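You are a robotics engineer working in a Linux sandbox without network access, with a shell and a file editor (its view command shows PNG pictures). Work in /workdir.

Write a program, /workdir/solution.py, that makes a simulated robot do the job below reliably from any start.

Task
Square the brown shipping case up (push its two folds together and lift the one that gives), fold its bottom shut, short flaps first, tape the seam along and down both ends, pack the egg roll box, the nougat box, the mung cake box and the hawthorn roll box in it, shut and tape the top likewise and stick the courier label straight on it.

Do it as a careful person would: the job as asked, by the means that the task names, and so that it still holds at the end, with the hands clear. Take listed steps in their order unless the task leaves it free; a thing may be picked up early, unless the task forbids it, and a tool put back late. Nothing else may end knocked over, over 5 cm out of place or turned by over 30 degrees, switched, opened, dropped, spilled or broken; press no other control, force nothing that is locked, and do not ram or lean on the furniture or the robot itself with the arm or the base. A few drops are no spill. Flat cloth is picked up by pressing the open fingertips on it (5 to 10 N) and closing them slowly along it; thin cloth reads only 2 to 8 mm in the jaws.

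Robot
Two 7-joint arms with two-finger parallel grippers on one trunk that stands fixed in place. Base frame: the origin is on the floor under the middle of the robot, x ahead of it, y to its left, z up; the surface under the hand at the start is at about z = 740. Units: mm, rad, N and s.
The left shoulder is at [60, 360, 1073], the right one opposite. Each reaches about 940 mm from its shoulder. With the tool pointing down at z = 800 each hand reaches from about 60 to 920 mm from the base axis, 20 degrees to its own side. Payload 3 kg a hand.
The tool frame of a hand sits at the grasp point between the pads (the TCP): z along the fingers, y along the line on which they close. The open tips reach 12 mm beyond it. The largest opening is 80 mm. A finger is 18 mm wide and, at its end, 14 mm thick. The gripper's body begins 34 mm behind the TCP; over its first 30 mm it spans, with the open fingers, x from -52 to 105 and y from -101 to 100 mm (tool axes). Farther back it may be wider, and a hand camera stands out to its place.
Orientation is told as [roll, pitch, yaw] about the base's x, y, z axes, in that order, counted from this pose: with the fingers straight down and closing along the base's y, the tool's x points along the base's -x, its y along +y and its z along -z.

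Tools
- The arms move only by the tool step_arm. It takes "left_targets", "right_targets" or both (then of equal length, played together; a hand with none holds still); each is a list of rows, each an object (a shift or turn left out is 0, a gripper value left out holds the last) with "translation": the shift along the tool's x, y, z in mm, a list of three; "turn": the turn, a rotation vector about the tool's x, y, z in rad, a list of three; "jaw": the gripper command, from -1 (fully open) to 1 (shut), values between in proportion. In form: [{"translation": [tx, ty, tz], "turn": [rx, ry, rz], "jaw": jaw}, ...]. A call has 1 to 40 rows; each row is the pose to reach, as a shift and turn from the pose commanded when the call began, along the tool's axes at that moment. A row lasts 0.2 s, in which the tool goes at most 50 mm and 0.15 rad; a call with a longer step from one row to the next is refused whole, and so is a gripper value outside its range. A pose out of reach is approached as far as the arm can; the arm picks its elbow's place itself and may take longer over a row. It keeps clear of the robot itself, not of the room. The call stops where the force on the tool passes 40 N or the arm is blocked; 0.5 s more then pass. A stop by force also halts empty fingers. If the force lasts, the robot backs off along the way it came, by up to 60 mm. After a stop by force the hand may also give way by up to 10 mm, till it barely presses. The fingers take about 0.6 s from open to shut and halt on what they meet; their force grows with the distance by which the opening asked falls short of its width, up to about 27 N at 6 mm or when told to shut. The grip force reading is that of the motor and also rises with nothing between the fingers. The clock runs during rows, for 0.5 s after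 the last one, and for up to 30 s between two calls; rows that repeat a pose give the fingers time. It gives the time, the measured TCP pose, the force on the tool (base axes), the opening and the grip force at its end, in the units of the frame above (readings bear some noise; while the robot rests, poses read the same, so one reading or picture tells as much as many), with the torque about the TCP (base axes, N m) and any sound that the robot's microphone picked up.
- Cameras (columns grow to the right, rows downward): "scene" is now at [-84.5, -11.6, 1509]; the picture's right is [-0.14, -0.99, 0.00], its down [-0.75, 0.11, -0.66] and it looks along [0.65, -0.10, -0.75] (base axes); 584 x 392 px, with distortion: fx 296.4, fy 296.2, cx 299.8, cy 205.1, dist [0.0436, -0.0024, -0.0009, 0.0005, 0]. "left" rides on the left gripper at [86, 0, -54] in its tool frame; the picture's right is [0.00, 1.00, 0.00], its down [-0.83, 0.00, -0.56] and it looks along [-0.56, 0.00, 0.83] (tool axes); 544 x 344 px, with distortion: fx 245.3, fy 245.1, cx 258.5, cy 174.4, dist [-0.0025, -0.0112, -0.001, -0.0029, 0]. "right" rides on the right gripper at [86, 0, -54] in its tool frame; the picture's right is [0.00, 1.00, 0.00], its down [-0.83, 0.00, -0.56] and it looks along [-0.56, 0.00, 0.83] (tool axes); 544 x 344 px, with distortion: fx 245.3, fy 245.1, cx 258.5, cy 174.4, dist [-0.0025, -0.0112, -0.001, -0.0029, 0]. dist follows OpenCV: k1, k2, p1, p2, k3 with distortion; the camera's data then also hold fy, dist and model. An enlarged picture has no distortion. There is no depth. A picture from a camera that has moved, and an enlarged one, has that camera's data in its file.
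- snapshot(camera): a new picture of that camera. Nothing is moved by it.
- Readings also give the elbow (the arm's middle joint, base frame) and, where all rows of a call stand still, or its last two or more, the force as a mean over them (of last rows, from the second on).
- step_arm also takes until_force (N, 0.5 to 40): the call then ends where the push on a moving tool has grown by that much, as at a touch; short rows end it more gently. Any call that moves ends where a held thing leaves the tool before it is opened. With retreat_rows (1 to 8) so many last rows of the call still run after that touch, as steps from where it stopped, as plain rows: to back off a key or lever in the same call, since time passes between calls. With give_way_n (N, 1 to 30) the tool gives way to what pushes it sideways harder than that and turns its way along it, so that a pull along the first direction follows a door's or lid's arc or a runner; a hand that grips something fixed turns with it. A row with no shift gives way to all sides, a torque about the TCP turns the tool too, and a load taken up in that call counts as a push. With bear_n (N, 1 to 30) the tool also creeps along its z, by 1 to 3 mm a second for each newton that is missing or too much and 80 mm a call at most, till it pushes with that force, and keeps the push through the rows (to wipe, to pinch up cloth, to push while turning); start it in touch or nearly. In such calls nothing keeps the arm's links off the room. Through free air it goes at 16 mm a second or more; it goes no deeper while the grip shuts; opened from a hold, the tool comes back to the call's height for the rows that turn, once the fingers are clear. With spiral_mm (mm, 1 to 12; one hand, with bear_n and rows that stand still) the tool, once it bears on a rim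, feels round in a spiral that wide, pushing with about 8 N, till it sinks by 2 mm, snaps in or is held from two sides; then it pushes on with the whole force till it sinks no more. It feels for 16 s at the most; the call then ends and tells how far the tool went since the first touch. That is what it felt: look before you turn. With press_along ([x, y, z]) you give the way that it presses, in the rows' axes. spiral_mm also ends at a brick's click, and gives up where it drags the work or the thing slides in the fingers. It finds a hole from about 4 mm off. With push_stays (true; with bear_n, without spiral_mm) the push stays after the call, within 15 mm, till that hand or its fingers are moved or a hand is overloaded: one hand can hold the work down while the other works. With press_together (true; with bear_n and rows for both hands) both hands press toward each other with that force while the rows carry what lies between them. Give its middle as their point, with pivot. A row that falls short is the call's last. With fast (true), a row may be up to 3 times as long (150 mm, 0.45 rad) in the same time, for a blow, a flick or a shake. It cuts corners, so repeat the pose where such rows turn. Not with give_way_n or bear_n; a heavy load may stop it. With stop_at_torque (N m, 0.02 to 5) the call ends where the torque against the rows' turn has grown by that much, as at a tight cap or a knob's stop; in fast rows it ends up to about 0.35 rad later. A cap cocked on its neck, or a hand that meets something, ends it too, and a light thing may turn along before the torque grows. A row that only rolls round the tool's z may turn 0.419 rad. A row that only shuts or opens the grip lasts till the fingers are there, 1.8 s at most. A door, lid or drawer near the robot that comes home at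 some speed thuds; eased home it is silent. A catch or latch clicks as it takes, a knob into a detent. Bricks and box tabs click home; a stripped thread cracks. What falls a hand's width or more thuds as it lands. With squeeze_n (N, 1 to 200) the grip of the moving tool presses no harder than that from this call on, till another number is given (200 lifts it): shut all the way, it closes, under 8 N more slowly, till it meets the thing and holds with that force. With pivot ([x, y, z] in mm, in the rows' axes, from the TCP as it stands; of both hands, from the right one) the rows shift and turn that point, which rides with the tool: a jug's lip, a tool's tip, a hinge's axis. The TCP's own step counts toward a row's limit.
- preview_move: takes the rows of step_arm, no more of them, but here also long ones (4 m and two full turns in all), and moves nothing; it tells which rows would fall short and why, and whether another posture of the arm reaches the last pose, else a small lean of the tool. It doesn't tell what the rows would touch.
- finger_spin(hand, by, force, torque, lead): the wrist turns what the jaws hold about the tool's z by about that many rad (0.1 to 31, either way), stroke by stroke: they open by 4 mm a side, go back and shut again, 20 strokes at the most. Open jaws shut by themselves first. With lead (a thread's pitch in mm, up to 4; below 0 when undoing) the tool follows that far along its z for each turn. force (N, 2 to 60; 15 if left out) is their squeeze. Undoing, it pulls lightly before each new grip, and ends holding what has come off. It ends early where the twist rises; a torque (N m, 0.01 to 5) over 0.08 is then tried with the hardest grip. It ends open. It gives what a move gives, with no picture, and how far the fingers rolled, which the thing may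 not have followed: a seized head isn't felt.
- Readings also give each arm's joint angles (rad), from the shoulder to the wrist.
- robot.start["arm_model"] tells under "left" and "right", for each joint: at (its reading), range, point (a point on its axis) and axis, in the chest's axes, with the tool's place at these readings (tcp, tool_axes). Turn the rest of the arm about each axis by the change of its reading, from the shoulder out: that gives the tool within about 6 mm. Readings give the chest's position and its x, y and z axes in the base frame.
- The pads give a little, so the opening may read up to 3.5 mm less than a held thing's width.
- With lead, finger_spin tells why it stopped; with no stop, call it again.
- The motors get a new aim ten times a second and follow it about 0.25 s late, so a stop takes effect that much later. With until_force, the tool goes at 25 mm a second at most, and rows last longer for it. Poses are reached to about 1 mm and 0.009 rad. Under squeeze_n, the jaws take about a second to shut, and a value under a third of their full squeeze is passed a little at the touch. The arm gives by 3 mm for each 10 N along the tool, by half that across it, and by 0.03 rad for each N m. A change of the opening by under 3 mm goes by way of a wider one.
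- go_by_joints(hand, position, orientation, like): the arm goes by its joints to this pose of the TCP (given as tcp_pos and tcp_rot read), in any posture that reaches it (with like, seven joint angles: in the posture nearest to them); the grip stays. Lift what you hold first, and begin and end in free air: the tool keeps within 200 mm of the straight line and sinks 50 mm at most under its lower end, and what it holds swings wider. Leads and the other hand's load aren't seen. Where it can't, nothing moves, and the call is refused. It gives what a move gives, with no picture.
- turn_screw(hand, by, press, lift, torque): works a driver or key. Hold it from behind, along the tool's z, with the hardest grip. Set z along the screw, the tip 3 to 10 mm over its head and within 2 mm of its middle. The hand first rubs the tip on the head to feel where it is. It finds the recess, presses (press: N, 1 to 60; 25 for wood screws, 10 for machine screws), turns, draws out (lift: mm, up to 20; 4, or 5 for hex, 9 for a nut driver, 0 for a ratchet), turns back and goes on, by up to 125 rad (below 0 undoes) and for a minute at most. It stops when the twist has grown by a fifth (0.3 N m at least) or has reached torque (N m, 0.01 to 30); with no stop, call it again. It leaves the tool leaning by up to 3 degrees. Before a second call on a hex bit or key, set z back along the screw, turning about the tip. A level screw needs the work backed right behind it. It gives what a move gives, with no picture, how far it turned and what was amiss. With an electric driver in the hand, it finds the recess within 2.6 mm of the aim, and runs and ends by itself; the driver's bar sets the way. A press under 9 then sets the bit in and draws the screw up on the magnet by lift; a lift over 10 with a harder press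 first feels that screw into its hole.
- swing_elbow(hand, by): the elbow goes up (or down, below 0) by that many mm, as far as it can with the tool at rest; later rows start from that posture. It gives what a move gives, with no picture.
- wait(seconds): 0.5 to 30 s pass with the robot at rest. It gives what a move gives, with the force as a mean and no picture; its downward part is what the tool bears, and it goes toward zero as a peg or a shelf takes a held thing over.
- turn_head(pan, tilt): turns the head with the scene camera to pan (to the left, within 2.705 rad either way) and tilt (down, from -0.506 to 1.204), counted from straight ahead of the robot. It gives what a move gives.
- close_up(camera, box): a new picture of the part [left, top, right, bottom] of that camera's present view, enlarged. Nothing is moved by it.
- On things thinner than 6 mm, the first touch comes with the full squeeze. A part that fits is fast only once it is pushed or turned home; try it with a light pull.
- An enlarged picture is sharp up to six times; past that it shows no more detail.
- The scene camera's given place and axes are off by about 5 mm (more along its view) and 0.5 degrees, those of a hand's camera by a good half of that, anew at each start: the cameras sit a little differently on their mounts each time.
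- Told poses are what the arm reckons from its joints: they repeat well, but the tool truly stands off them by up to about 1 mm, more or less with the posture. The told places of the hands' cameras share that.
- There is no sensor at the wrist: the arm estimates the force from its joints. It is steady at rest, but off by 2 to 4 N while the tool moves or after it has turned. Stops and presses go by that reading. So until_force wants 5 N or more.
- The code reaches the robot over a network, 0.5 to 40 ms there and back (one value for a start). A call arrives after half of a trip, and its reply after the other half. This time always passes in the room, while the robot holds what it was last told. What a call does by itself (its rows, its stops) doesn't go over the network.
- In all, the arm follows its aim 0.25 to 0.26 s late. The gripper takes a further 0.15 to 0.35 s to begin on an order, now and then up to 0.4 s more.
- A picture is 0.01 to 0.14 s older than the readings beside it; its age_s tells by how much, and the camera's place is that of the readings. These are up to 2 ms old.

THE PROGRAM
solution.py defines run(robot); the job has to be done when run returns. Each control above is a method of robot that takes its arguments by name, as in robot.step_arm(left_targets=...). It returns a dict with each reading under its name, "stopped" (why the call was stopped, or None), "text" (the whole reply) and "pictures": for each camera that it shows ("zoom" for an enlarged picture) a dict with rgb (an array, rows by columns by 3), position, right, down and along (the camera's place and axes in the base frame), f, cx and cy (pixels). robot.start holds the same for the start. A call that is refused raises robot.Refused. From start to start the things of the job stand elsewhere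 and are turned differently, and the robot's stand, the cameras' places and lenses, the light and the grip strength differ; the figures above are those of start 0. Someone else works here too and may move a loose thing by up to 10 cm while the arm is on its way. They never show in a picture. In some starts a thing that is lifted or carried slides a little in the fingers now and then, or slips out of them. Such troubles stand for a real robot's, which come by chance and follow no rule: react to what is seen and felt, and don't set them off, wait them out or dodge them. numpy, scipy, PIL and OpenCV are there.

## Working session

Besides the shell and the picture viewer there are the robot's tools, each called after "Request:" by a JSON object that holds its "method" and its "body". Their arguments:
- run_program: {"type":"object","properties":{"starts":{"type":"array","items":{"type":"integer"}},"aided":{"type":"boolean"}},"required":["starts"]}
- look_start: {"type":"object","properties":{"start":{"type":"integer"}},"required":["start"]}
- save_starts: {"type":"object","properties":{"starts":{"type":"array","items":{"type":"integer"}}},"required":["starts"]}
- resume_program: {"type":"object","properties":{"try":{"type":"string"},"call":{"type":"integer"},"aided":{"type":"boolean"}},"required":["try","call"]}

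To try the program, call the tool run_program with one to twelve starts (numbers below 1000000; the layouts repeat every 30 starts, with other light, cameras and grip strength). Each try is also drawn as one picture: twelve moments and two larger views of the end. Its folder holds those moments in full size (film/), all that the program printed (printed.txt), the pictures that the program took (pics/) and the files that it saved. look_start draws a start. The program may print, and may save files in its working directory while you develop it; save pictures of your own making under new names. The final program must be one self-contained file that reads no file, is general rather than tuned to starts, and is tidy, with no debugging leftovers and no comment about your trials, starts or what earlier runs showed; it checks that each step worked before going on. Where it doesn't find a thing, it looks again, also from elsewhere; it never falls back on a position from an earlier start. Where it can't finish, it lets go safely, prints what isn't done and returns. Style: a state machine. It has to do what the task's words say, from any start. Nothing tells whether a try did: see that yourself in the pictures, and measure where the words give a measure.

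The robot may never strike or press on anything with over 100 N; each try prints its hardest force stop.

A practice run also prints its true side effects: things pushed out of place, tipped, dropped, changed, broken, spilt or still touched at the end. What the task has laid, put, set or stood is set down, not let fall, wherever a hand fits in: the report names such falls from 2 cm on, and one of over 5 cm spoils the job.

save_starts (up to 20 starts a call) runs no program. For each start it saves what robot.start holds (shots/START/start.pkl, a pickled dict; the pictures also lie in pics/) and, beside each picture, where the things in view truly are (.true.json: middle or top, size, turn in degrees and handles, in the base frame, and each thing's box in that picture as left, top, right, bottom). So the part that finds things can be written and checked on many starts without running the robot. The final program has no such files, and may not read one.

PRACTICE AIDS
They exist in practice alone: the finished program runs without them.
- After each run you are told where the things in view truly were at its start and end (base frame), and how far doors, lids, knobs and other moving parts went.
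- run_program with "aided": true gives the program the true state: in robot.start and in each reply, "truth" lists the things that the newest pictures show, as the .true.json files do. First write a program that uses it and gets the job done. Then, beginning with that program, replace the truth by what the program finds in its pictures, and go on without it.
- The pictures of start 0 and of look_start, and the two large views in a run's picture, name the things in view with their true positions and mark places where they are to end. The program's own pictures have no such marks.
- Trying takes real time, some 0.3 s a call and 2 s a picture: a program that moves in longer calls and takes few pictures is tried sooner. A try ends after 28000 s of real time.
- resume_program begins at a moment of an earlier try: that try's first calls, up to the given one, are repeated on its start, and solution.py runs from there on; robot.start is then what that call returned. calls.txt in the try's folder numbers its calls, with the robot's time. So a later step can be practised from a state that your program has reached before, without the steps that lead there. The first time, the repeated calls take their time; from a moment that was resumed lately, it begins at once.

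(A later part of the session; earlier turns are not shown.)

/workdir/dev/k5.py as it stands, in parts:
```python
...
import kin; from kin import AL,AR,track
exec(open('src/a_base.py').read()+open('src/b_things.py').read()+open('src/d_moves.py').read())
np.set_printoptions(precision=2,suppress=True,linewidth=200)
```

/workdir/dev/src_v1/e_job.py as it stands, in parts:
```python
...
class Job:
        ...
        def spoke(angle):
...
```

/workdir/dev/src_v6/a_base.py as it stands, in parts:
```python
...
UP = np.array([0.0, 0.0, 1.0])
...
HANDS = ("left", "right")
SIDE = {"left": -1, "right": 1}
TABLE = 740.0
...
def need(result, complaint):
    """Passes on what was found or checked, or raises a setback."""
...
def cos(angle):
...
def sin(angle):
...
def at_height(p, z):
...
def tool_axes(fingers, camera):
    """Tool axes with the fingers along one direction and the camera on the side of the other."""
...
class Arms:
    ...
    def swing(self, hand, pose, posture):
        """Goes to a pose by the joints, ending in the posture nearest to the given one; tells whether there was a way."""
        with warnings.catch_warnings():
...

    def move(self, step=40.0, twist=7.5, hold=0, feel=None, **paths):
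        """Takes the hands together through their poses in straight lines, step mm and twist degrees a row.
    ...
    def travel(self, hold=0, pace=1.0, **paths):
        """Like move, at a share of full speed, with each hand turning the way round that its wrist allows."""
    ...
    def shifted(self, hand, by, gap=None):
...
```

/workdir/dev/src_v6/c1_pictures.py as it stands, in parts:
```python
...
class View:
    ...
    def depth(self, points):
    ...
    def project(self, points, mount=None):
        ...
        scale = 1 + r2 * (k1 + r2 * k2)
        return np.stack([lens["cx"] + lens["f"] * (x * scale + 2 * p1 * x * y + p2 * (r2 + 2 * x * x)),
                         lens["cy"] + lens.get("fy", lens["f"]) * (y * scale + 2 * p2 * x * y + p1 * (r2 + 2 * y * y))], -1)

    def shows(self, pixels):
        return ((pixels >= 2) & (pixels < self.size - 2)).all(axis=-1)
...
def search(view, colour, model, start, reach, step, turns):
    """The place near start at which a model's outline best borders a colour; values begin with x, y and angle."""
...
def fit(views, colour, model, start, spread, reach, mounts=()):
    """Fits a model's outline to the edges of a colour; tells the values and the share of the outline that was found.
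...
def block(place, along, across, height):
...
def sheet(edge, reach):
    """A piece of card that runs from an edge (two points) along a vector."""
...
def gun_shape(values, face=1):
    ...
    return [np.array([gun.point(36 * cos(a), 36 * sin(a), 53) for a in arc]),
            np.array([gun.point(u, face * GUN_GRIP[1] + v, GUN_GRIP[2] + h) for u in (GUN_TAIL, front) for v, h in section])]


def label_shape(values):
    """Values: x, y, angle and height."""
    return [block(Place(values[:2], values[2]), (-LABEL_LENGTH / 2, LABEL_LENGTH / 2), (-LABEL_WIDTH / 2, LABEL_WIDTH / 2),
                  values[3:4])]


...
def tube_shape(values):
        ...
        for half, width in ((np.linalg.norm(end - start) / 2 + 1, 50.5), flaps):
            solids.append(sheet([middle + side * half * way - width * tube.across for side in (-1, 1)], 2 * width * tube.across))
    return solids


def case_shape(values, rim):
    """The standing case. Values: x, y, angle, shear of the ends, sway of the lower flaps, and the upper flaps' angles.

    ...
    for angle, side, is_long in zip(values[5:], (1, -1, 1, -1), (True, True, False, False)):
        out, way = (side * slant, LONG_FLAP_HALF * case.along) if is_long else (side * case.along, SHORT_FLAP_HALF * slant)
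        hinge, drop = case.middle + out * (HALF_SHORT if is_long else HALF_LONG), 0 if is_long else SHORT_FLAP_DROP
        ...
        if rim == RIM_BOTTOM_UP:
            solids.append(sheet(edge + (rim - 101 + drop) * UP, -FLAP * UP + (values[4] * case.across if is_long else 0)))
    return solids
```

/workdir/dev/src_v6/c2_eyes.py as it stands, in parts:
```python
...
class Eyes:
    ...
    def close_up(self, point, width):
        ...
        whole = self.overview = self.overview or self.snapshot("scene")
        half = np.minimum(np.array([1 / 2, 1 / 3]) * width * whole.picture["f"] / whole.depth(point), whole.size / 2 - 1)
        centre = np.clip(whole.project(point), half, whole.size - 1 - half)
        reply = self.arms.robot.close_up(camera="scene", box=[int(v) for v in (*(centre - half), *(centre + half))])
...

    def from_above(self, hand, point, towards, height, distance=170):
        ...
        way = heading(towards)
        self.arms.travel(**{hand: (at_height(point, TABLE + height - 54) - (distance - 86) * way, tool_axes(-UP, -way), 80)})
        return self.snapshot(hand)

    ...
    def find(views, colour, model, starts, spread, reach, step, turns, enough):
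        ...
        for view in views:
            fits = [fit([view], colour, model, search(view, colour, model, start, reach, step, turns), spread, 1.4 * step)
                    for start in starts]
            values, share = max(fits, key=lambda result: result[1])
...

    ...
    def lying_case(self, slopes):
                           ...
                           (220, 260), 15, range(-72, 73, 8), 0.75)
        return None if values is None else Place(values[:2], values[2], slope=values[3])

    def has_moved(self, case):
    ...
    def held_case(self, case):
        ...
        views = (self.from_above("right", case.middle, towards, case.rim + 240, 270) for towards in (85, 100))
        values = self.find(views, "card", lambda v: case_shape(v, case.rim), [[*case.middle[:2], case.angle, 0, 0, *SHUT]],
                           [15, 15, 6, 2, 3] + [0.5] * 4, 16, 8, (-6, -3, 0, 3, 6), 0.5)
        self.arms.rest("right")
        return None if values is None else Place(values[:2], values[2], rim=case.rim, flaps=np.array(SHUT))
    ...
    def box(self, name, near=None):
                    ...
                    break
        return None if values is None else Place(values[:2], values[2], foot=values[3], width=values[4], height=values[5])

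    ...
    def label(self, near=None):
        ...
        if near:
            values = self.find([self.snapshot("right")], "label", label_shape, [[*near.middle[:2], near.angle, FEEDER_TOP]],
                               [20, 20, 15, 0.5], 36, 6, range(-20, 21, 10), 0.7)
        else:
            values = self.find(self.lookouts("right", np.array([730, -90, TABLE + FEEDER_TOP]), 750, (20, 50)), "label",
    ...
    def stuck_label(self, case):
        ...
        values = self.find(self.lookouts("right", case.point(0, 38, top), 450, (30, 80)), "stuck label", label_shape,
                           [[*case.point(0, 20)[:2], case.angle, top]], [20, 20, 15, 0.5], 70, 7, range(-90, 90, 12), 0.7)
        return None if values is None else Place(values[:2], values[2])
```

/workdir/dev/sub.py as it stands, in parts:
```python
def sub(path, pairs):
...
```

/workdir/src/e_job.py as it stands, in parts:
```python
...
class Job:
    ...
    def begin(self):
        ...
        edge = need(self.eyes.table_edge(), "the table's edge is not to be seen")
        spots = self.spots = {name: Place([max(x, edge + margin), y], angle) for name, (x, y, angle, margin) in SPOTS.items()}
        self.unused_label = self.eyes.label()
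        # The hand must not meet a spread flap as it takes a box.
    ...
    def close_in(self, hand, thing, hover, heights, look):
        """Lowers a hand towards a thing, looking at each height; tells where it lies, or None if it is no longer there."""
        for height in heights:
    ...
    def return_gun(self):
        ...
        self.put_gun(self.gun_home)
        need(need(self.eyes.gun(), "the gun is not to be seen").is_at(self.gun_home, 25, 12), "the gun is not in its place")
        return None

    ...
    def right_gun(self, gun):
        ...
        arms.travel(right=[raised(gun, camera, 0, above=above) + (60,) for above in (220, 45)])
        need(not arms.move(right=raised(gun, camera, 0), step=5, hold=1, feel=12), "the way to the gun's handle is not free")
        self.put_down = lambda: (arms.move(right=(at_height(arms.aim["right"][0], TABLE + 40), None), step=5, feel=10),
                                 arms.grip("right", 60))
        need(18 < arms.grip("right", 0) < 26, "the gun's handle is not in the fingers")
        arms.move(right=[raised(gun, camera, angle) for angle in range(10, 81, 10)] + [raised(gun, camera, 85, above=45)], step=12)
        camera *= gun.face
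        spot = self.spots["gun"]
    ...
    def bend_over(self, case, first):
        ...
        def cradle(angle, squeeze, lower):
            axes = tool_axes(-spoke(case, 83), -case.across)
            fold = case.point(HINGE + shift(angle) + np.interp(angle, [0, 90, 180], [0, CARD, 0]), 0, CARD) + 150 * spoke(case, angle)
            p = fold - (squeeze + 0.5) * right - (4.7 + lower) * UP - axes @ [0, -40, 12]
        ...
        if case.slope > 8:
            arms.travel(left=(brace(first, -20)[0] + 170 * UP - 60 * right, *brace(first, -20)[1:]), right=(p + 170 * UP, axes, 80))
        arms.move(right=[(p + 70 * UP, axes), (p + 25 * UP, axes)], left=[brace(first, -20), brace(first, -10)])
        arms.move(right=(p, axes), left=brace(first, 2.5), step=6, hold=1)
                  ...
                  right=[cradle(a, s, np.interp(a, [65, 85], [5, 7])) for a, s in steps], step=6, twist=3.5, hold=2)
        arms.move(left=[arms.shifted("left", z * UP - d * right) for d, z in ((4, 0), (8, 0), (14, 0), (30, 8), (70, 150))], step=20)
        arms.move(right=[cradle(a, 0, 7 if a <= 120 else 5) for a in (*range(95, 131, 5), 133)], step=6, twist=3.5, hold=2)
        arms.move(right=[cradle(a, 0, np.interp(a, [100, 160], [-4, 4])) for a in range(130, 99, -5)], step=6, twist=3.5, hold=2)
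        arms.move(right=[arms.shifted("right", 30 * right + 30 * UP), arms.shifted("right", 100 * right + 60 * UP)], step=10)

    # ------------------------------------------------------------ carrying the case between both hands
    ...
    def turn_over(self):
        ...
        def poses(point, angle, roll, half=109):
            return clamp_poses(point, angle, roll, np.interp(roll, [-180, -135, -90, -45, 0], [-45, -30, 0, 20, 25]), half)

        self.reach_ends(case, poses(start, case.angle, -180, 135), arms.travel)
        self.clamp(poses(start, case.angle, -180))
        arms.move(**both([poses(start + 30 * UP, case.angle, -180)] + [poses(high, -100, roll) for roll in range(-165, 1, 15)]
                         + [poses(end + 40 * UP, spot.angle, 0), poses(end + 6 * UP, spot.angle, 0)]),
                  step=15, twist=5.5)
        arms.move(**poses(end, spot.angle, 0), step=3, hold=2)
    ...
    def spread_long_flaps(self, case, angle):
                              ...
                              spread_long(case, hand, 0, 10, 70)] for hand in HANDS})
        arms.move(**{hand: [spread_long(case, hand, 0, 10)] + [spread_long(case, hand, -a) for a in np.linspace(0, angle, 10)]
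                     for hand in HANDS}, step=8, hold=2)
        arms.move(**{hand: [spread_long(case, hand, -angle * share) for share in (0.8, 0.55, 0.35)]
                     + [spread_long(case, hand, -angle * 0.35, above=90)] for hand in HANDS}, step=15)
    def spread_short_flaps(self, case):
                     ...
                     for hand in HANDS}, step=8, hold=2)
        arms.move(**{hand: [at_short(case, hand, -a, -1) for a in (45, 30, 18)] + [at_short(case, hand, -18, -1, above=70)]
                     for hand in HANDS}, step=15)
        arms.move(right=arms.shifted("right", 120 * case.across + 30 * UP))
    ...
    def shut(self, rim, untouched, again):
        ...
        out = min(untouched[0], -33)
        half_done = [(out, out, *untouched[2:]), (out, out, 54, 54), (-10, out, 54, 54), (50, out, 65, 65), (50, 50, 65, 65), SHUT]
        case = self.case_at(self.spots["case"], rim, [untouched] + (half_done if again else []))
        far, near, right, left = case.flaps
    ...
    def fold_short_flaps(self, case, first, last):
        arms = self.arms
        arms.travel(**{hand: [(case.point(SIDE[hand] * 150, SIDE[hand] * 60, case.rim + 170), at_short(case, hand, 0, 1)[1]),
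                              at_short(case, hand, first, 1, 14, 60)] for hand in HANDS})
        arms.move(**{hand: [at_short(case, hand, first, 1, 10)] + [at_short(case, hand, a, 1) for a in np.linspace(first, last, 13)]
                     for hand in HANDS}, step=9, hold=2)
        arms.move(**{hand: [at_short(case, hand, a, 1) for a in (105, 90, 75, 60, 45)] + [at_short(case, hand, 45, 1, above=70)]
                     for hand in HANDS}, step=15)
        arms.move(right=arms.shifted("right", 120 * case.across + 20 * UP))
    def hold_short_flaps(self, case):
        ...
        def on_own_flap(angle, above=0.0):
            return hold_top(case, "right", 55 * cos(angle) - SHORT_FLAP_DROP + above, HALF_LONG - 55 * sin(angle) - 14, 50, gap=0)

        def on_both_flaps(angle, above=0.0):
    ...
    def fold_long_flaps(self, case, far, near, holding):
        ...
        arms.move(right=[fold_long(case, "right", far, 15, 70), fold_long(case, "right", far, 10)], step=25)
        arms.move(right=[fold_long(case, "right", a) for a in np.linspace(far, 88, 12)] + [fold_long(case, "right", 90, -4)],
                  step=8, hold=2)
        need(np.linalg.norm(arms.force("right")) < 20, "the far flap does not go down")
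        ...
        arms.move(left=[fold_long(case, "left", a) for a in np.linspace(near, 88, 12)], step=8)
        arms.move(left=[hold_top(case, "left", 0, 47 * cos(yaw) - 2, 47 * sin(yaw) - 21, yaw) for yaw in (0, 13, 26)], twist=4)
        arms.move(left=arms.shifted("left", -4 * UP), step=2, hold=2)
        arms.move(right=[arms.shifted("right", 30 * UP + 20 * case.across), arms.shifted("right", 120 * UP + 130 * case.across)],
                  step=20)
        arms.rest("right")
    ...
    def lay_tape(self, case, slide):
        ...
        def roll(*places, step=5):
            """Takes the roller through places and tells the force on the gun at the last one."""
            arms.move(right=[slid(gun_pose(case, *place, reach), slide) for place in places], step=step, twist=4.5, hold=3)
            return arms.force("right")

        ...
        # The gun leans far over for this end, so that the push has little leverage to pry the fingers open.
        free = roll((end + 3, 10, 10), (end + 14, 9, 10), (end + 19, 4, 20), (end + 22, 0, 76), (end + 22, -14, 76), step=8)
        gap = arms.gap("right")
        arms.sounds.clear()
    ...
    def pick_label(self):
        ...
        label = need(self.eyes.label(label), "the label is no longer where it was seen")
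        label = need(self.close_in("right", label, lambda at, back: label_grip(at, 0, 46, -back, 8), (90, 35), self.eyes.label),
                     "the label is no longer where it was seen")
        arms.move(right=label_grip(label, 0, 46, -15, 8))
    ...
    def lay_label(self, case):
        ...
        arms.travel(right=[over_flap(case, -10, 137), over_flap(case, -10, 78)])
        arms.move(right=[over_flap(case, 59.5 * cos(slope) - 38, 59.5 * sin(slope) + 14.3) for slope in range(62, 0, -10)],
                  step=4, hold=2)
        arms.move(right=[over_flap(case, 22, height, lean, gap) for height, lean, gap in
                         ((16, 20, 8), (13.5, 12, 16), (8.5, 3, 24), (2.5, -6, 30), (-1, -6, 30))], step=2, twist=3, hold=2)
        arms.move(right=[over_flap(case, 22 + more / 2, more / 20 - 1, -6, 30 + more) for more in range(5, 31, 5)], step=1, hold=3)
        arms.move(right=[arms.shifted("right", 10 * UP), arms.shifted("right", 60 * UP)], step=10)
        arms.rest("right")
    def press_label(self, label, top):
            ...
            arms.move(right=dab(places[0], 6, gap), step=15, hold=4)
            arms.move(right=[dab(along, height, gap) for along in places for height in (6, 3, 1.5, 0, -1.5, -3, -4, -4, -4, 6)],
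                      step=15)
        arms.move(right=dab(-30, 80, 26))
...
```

```bash
cd /workdir && cat src/*.py > /tmp/before.py && cat > /tmp/wrap.py <<'EOF'
import sys; sys.path.insert(0,'dev')
from sub import sub
sub('src/a_base.py',[('"""Goes to a pose by the joints, ending in the posture nearest to the given one; tells whether there was a way."""',
 '"""Goes to a pose by the joints, to the posture nearest to the given one; tells whether there was a way."""')])
sub('src/c1_pictures.py',[
('''        return np.stack([lens["cx"] + lens["f"] * (x * scale + 2 * p1 * x * y + p2 * (r2 + 2 * x * x)),
                         lens["cy"] + lens.get("fy", lens["f"]) * (y * scale + 2 * p2 * x * y + p1 * (r2 + 2 * y * y))], -1)
''','''        return np.stack([
            lens["cx"] + lens["f"] * (x * scale + 2 * p1 * x * y + p2 * (r2 + 2 * x * x)),
            lens["cy"] + lens.get("fy", lens["f"]) * (y * scale + 2 * p2 * x * y + p1 * (r2 + 2 * y * y))], -1)
'''),
('''            np.array([gun.point(u, face * GUN_GRIP[1] + v, GUN_GRIP[2] + h) for u in (GUN_TAIL, front) for v, h in section])]''',
'''            np.array([gun.point(u, face * GUN_GRIP[1] + v, GUN_GRIP[2] + h)
                      for u in (GUN_TAIL, front) for v, h in section])]'''),
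('''    return [block(Place(values[:2], values[2]), (-LABEL_LENGTH / 2, LABEL_LENGTH / 2), (-LABEL_WIDTH / 2, LABEL_WIDTH / 2),
                  values[3:4])]''','''    return [block(Place(values[:2], values[2]), (-LABEL_LENGTH / 2, LABEL_LENGTH / 2),
                  (-LABEL_WIDTH / 2, LABEL_WIDTH / 2), values[3:4])]'''),
('''            solids.append(sheet([middle + side * half * way - width * tube.across for side in (-1, 1)], 2 * width * tube.across))''',
'''            solids.append(sheet([middle + side * half * way - width * tube.across for side in (-1, 1)],
                                2 * width * tube.across))'''),
('''        out, way = (side * slant, LONG_FLAP_HALF * case.along) if is_long else (side * case.along, SHORT_FLAP_HALF * slant)''',
'''        out, way = ((side * slant, LONG_FLAP_HALF * case.along) if is_long else
                    (side * case.along, SHORT_FLAP_HALF * slant))'''),
('''            solids.append(sheet(edge + (rim - 101 + drop) * UP, -FLAP * UP + (values[4] * case.across if is_long else 0)))''',
'''            solids.append(sheet(edge + (rim - 101 + drop) * UP,
                                -FLAP * UP + (values[4] * case.across if is_long else 0)))'''),
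])
sub('src/c2_eyes.py',[
('''        half = np.minimum(np.array([1 / 2, 1 / 3]) * width * whole.picture["f"] / whole.depth(point), whole.size / 2 - 1)''',
'''        half = np.minimum(np.array([1 / 2, 1 / 3]) * width * whole.picture["f"] / whole.depth(point),
                          whole.size / 2 - 1)'''),
('''        self.arms.travel(**{hand: (at_height(point, TABLE + height - 54) - (distance - 86) * way, tool_axes(-UP, -way), 80)})''',
'''        self.arms.travel(**{hand: (at_height(point, TABLE + height - 54) - (distance - 86) * way,
                                   tool_axes(-UP, -way), 80)})'''),
('''            fits = [fit([view], colour, model, search(view, colour, model, start, reach, step, turns), spread, 1.4 * step)
                    for start in starts]''','''            fits = [fit([view], colour, model, search(view, colour, model, start, reach, step, turns),
                        spread, 1.4 * step) for start in starts]'''),
('''        values = self.find(views, "card", lambda v: case_shape(v, case.rim), [[*case.middle[:2], case.angle, 0, 0, *SHUT]],
''','''        values = self.find(views, "card", lambda v: case_shape(v, case.rim),
                           [[*case.middle[:2], case.angle, 0, 0, *SHUT]],
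'''),
('''        return None if values is None else Place(values[:2], values[2], foot=values[3], width=values[4], height=values[5])''',
'''        return None if values is None else Place(values[:2], values[2],
                                                 foot=values[3], width=values[4], height=values[5])'''),
('''            values = self.find([self.snapshot("right")], "label", label_shape, [[*near.middle[:2], near.angle, FEEDER_TOP]],
                               [20, 20, 15, 0.5], 36, 6, range(-20, 21, 10), 0.7)''',
'''            values = self.find([self.snapshot("right")], "label", label_shape,
                               [[*near.middle[:2], near.angle, FEEDER_TOP]], [20, 20, 15, 0.5],
                               36, 6, range(-20, 21, 10), 0.7)'''),
('''                           [[*case.point(0, 20)[:2], case.angle, top]], [20, 20, 15, 0.5], 70, 7, range(-90, 90, 12), 0.7)''',
'''                           [[*case.point(0, 20)[:2], case.angle, top]], [20, 20, 15, 0.5],
                           70, 7, range(-90, 90, 12), 0.7)'''),
])
sub('src/e_job.py',[
('''        spots = self.spots = {name: Place([max(x, edge + margin), y], angle) for name, (x, y, angle, margin) in SPOTS.items()}''',
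'''        spots = self.spots = {name: Place([max(x, edge + margin), y], angle)
                              for name, (x, y, angle, margin) in SPOTS.items()}'''),
('"""Lowers a hand towards a thing, looking at each height; tells where it lies, or None if it is no longer there."""',
 '"""Lowers a hand towards a thing, looking at each height; tells where it lies, or None if it has gone."""'),
('''        need(need(self.eyes.gun(), "the gun is not to be seen").is_at(self.gun_home, 25, 12), "the gun is not in its place")''',
'''        need(need(self.eyes.gun(), "the gun is not to be seen").is_at(self.gun_home, 25, 12),
             "the gun is not in its place")'''),
('''        need(not arms.move(right=raised(gun, camera, 0), step=5, hold=1, feel=12), "the way to the gun's handle is not free")''',
'''        need(not arms.move(right=raised(gun, camera, 0), step=5, hold=1, feel=12),
             "the way to the gun's handle is not free")'''),
('''        arms.move(right=[raised(gun, camera, angle) for angle in range(10, 81, 10)] + [raised(gun, camera, 85, above=45)], step=12)''',
'''        arms.move(right=[raised(gun, camera, angle) for angle in range(10, 81, 10)]
                  + [raised(gun, camera, 85, above=45)], step=12)'''),
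('''            fold = case.point(HINGE + shift(angle) + np.interp(angle, [0, 90, 180], [0, CARD, 0]), 0, CARD) + 150 * spoke(case, angle)''',
'''            fold = (case.point(HINGE + shift(angle) + np.interp(angle, [0, 90, 180], [0, CARD, 0]), 0, CARD)
                    + 150 * spoke(case, angle))'''),
('''            arms.travel(left=(brace(first, -20)[0] + 170 * UP - 60 * right, *brace(first, -20)[1:]), right=(p + 170 * UP, axes, 80))''',
'''            arms.travel(left=(brace(first, -20)[0] + 170 * UP - 60 * right, *brace(first, -20)[1:]),
                        right=(p + 170 * UP, axes, 80))'''),
('''        arms.move(left=[arms.shifted("left", z * UP - d * right) for d, z in ((4, 0), (8, 0), (14, 0), (30, 8), (70, 150))], step=20)''',
'''        arms.move(left=[arms.shifted("left", z * UP - d * right)
                        for d, z in ((4, 0), (8, 0), (14, 0), (30, 8), (70, 150))], step=20)'''),
('''        arms.move(right=[cradle(a, 0, 7 if a <= 120 else 5) for a in (*range(95, 131, 5), 133)], step=6, twist=3.5, hold=2)''',
'''        arms.move(right=[cradle(a, 0, 7 if a <= 120 else 5) for a in (*range(95, 131, 5), 133)],
                  step=6, twist=3.5, hold=2)'''),
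('''        arms.move(right=[cradle(a, 0, np.interp(a, [100, 160], [-4, 4])) for a in range(130, 99, -5)], step=6, twist=3.5, hold=2)''',
'''        arms.move(right=[cradle(a, 0, np.interp(a, [100, 160], [-4, 4])) for a in range(130, 99, -5)],
                  step=6, twist=3.5, hold=2)'''),
('''        arms.move(right=[arms.shifted("right", 30 * right + 30 * UP), arms.shifted("right", 100 * right + 60 * UP)], step=10)''',
'''        arms.move(right=[arms.shifted("right", 30 * right + 30 * UP), arms.shifted("right", 100 * right + 60 * UP)],
                  step=10)'''),
('''            return clamp_poses(point, angle, roll, np.interp(roll, [-180, -135, -90, -45, 0], [-45, -30, 0, 20, 25]), half)''',
'''            return clamp_poses(point, angle, roll,
                               np.interp(roll, [-180, -135, -90, -45, 0], [-45, -30, 0, 20, 25]), half)'''),
('''        arms.move(**both([poses(start + 30 * UP, case.angle, -180)] + [poses(high, -100, roll) for roll in range(-165, 1, 15)]
''','''        arms.move(**both([poses(start + 30 * UP, case.angle, -180)]
                         + [poses(high, -100, roll) for roll in range(-165, 1, 15)]
'''),
('''        arms.move(**{hand: [spread_long(case, hand, 0, 10)] + [spread_long(case, hand, -a) for a in np.linspace(0, angle, 10)]
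                     for hand in HANDS}, step=8, hold=2)''','''        arms.move(**{hand: [spread_long(case, hand, 0, 10)]
                     + [spread_long(case, hand, -a) for a in np.linspace(0, angle, 10)] for hand in HANDS},
                  step=8, hold=2)'''),
('''        arms.move(**{hand: [at_short(case, hand, -a, -1) for a in (45, 30, 18)] + [at_short(case, hand, -18, -1, above=70)]
                     for hand in HANDS}, step=15)''','''        arms.move(**{hand: [at_short(case, hand, -a, -1) for a in (45, 30, 18)]
                     + [at_short(case, hand, -18, -1, above=70)] for hand in HANDS}, step=15)'''),
('''        half_done = [(out, out, *untouched[2:]), (out, out, 54, 54), (-10, out, 54, 54), (50, out, 65, 65), (50, 50, 65, 65), SHUT]''',
'''        half_done = [(out, out, *untouched[2:]), (out, out, 54, 54), (-10, out, 54, 54), (50, out, 65, 65),
                     (50, 50, 65, 65), SHUT]'''),
('''        arms.travel(**{hand: [(case.point(SIDE[hand] * 150, SIDE[hand] * 60, case.rim + 170), at_short(case, hand, 0, 1)[1]),
''','''        arms.travel(**{hand: [(case.point(SIDE[hand] * 150, SIDE[hand] * 60, case.rim + 170),
                               at_short(case, hand, 0, 1)[1]),
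'''),
('''        arms.move(**{hand: [at_short(case, hand, first, 1, 10)] + [at_short(case, hand, a, 1) for a in np.linspace(first, last, 13)]
                     for hand in HANDS}, step=9, hold=2)''','''        arms.move(**{hand: [at_short(case, hand, first, 1, 10)]
                     + [at_short(case, hand, a, 1) for a in np.linspace(first, last, 13)] for hand in HANDS},
                  step=9, hold=2)'''),
('''        arms.move(**{hand: [at_short(case, hand, a, 1) for a in (105, 90, 75, 60, 45)] + [at_short(case, hand, 45, 1, above=70)]
                     for hand in HANDS}, step=15)''','''        arms.move(**{hand: [at_short(case, hand, a, 1) for a in (105, 90, 75, 60, 45)]
                     + [at_short(case, hand, 45, 1, above=70)] for hand in HANDS}, step=15)'''),
('''            return hold_top(case, "right", 55 * cos(angle) - SHORT_FLAP_DROP + above, HALF_LONG - 55 * sin(angle) - 14, 50, gap=0)''',
'''            return hold_top(case, "right", 55 * cos(angle) - SHORT_FLAP_DROP + above,
                            HALF_LONG - 55 * sin(angle) - 14, 50, gap=0)'''),
('''        arms.move(right=[fold_long(case, "right", a) for a in np.linspace(far, 88, 12)] + [fold_long(case, "right", 90, -4)],
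                  step=8, hold=2)''','''        arms.move(right=[fold_long(case, "right", a) for a in np.linspace(far, 88, 12)]
                  + [fold_long(case, "right", 90, -4)], step=8, hold=2)'''),
('''        arms.move(left=[hold_top(case, "left", 0, 47 * cos(yaw) - 2, 47 * sin(yaw) - 21, yaw) for yaw in (0, 13, 26)], twist=4)''',
'''        arms.move(left=[hold_top(case, "left", 0, 47 * cos(yaw) - 2, 47 * sin(yaw) - 21, yaw) for yaw in (0, 13, 26)],
                  twist=4)'''),
('''        arms.move(right=[arms.shifted("right", 30 * UP + 20 * case.across), arms.shifted("right", 120 * UP + 130 * case.across)],
                  step=20)''','''        arms.move(right=[arms.shifted("right", 30 * UP + 20 * case.across),
                         arms.shifted("right", 120 * UP + 130 * case.across)], step=20)'''),
('''            arms.move(right=[slid(gun_pose(case, *place, reach), slide) for place in places], step=step, twist=4.5, hold=3)''',
'''            arms.move(right=[slid(gun_pose(case, *place, reach), slide) for place in places],
                      step=step, twist=4.5, hold=3)'''),
('''        free = roll((end + 3, 10, 10), (end + 14, 9, 10), (end + 19, 4, 20), (end + 22, 0, 76), (end + 22, -14, 76), step=8)''',
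'''        free = roll((end + 3, 10, 10), (end + 14, 9, 10), (end + 19, 4, 20), (end + 22, 0, 76), (end + 22, -14, 76),
                    step=8)'''),
('''        label = need(self.close_in("right", label, lambda at, back: label_grip(at, 0, 46, -back, 8), (90, 35), self.eyes.label),
                     "the label is no longer where it was seen")''','''        label = need(self.close_in("right", label, lambda at, back: label_grip(at, 0, 46, -back, 8), (90, 35),
                                   self.eyes.label), "the label is no longer where it was seen")'''),
('''        arms.move(right=[over_flap(case, 59.5 * cos(slope) - 38, 59.5 * sin(slope) + 14.3) for slope in range(62, 0, -10)],
                  step=4, hold=2)''','''        arms.move(right=[over_flap(case, 59.5 * cos(slope) - 38, 59.5 * sin(slope) + 14.3)
                         for slope in range(62, 0, -10)], step=4, hold=2)'''),
('''                         ((16, 20, 8), (13.5, 12, 16), (8.5, 3, 24), (2.5, -6, 30), (-1, -6, 30))], step=2, twist=3, hold=2)''',
'''                         ((16, 20, 8), (13.5, 12, 16), (8.5, 3, 24), (2.5, -6, 30), (-1, -6, 30))],
                  step=2, twist=3, hold=2)'''),
('''        arms.move(right=[over_flap(case, 22 + more / 2, more / 20 - 1, -6, 30 + more) for more in range(5, 31, 5)], step=1, hold=3)''',
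'''        arms.move(right=[over_flap(case, 22 + more / 2, more / 20 - 1, -6, 30 + more) for more in range(5, 31, 5)],
                  step=1, hold=3)'''),
('''            arms.move(right=[dab(along, height, gap) for along in places for height in (6, 3, 1.5, 0, -1.5, -3, -4, -4, -4, 6)],
                      step=15)''','''            arms.move(right=[dab(along, height, gap) for along in places
                             for height in (6, 3, 1.5, 0, -1.5, -3, -4, -4, -4, 6)], step=15)'''),
])
EOF
python3 /tmp/wrap.py && cat src/*.py > solution.py && python3 - <<'EOF'
import ast
def strip(t):
    for n in ast.walk(t):
        if isinstance(n,(ast.FunctionDef,ast.ClassDef,ast.Module)) and n.body and isinstance(n.body[0],ast.Expr) and isinstance(getattr(n.body[0],'value',None),ast.Constant):
            n.body[0].value.value=''
    return ast.dump(t)
print(strip(ast.parse(open('/tmp/before.py').read()))==strip(ast.parse(open('solution.py').read())))
EOF
awk 'length>120 {print FILENAME":"FNR":"$0}' solution.py; python3 -m py_compile solution.py && python3 dev/unused.py; rm -rf dev/src_v7; cp -r src dev/src_v7; wc -l solution.py
```

```text
True
once: []
undefined: set()
120
1687 solution.py
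```

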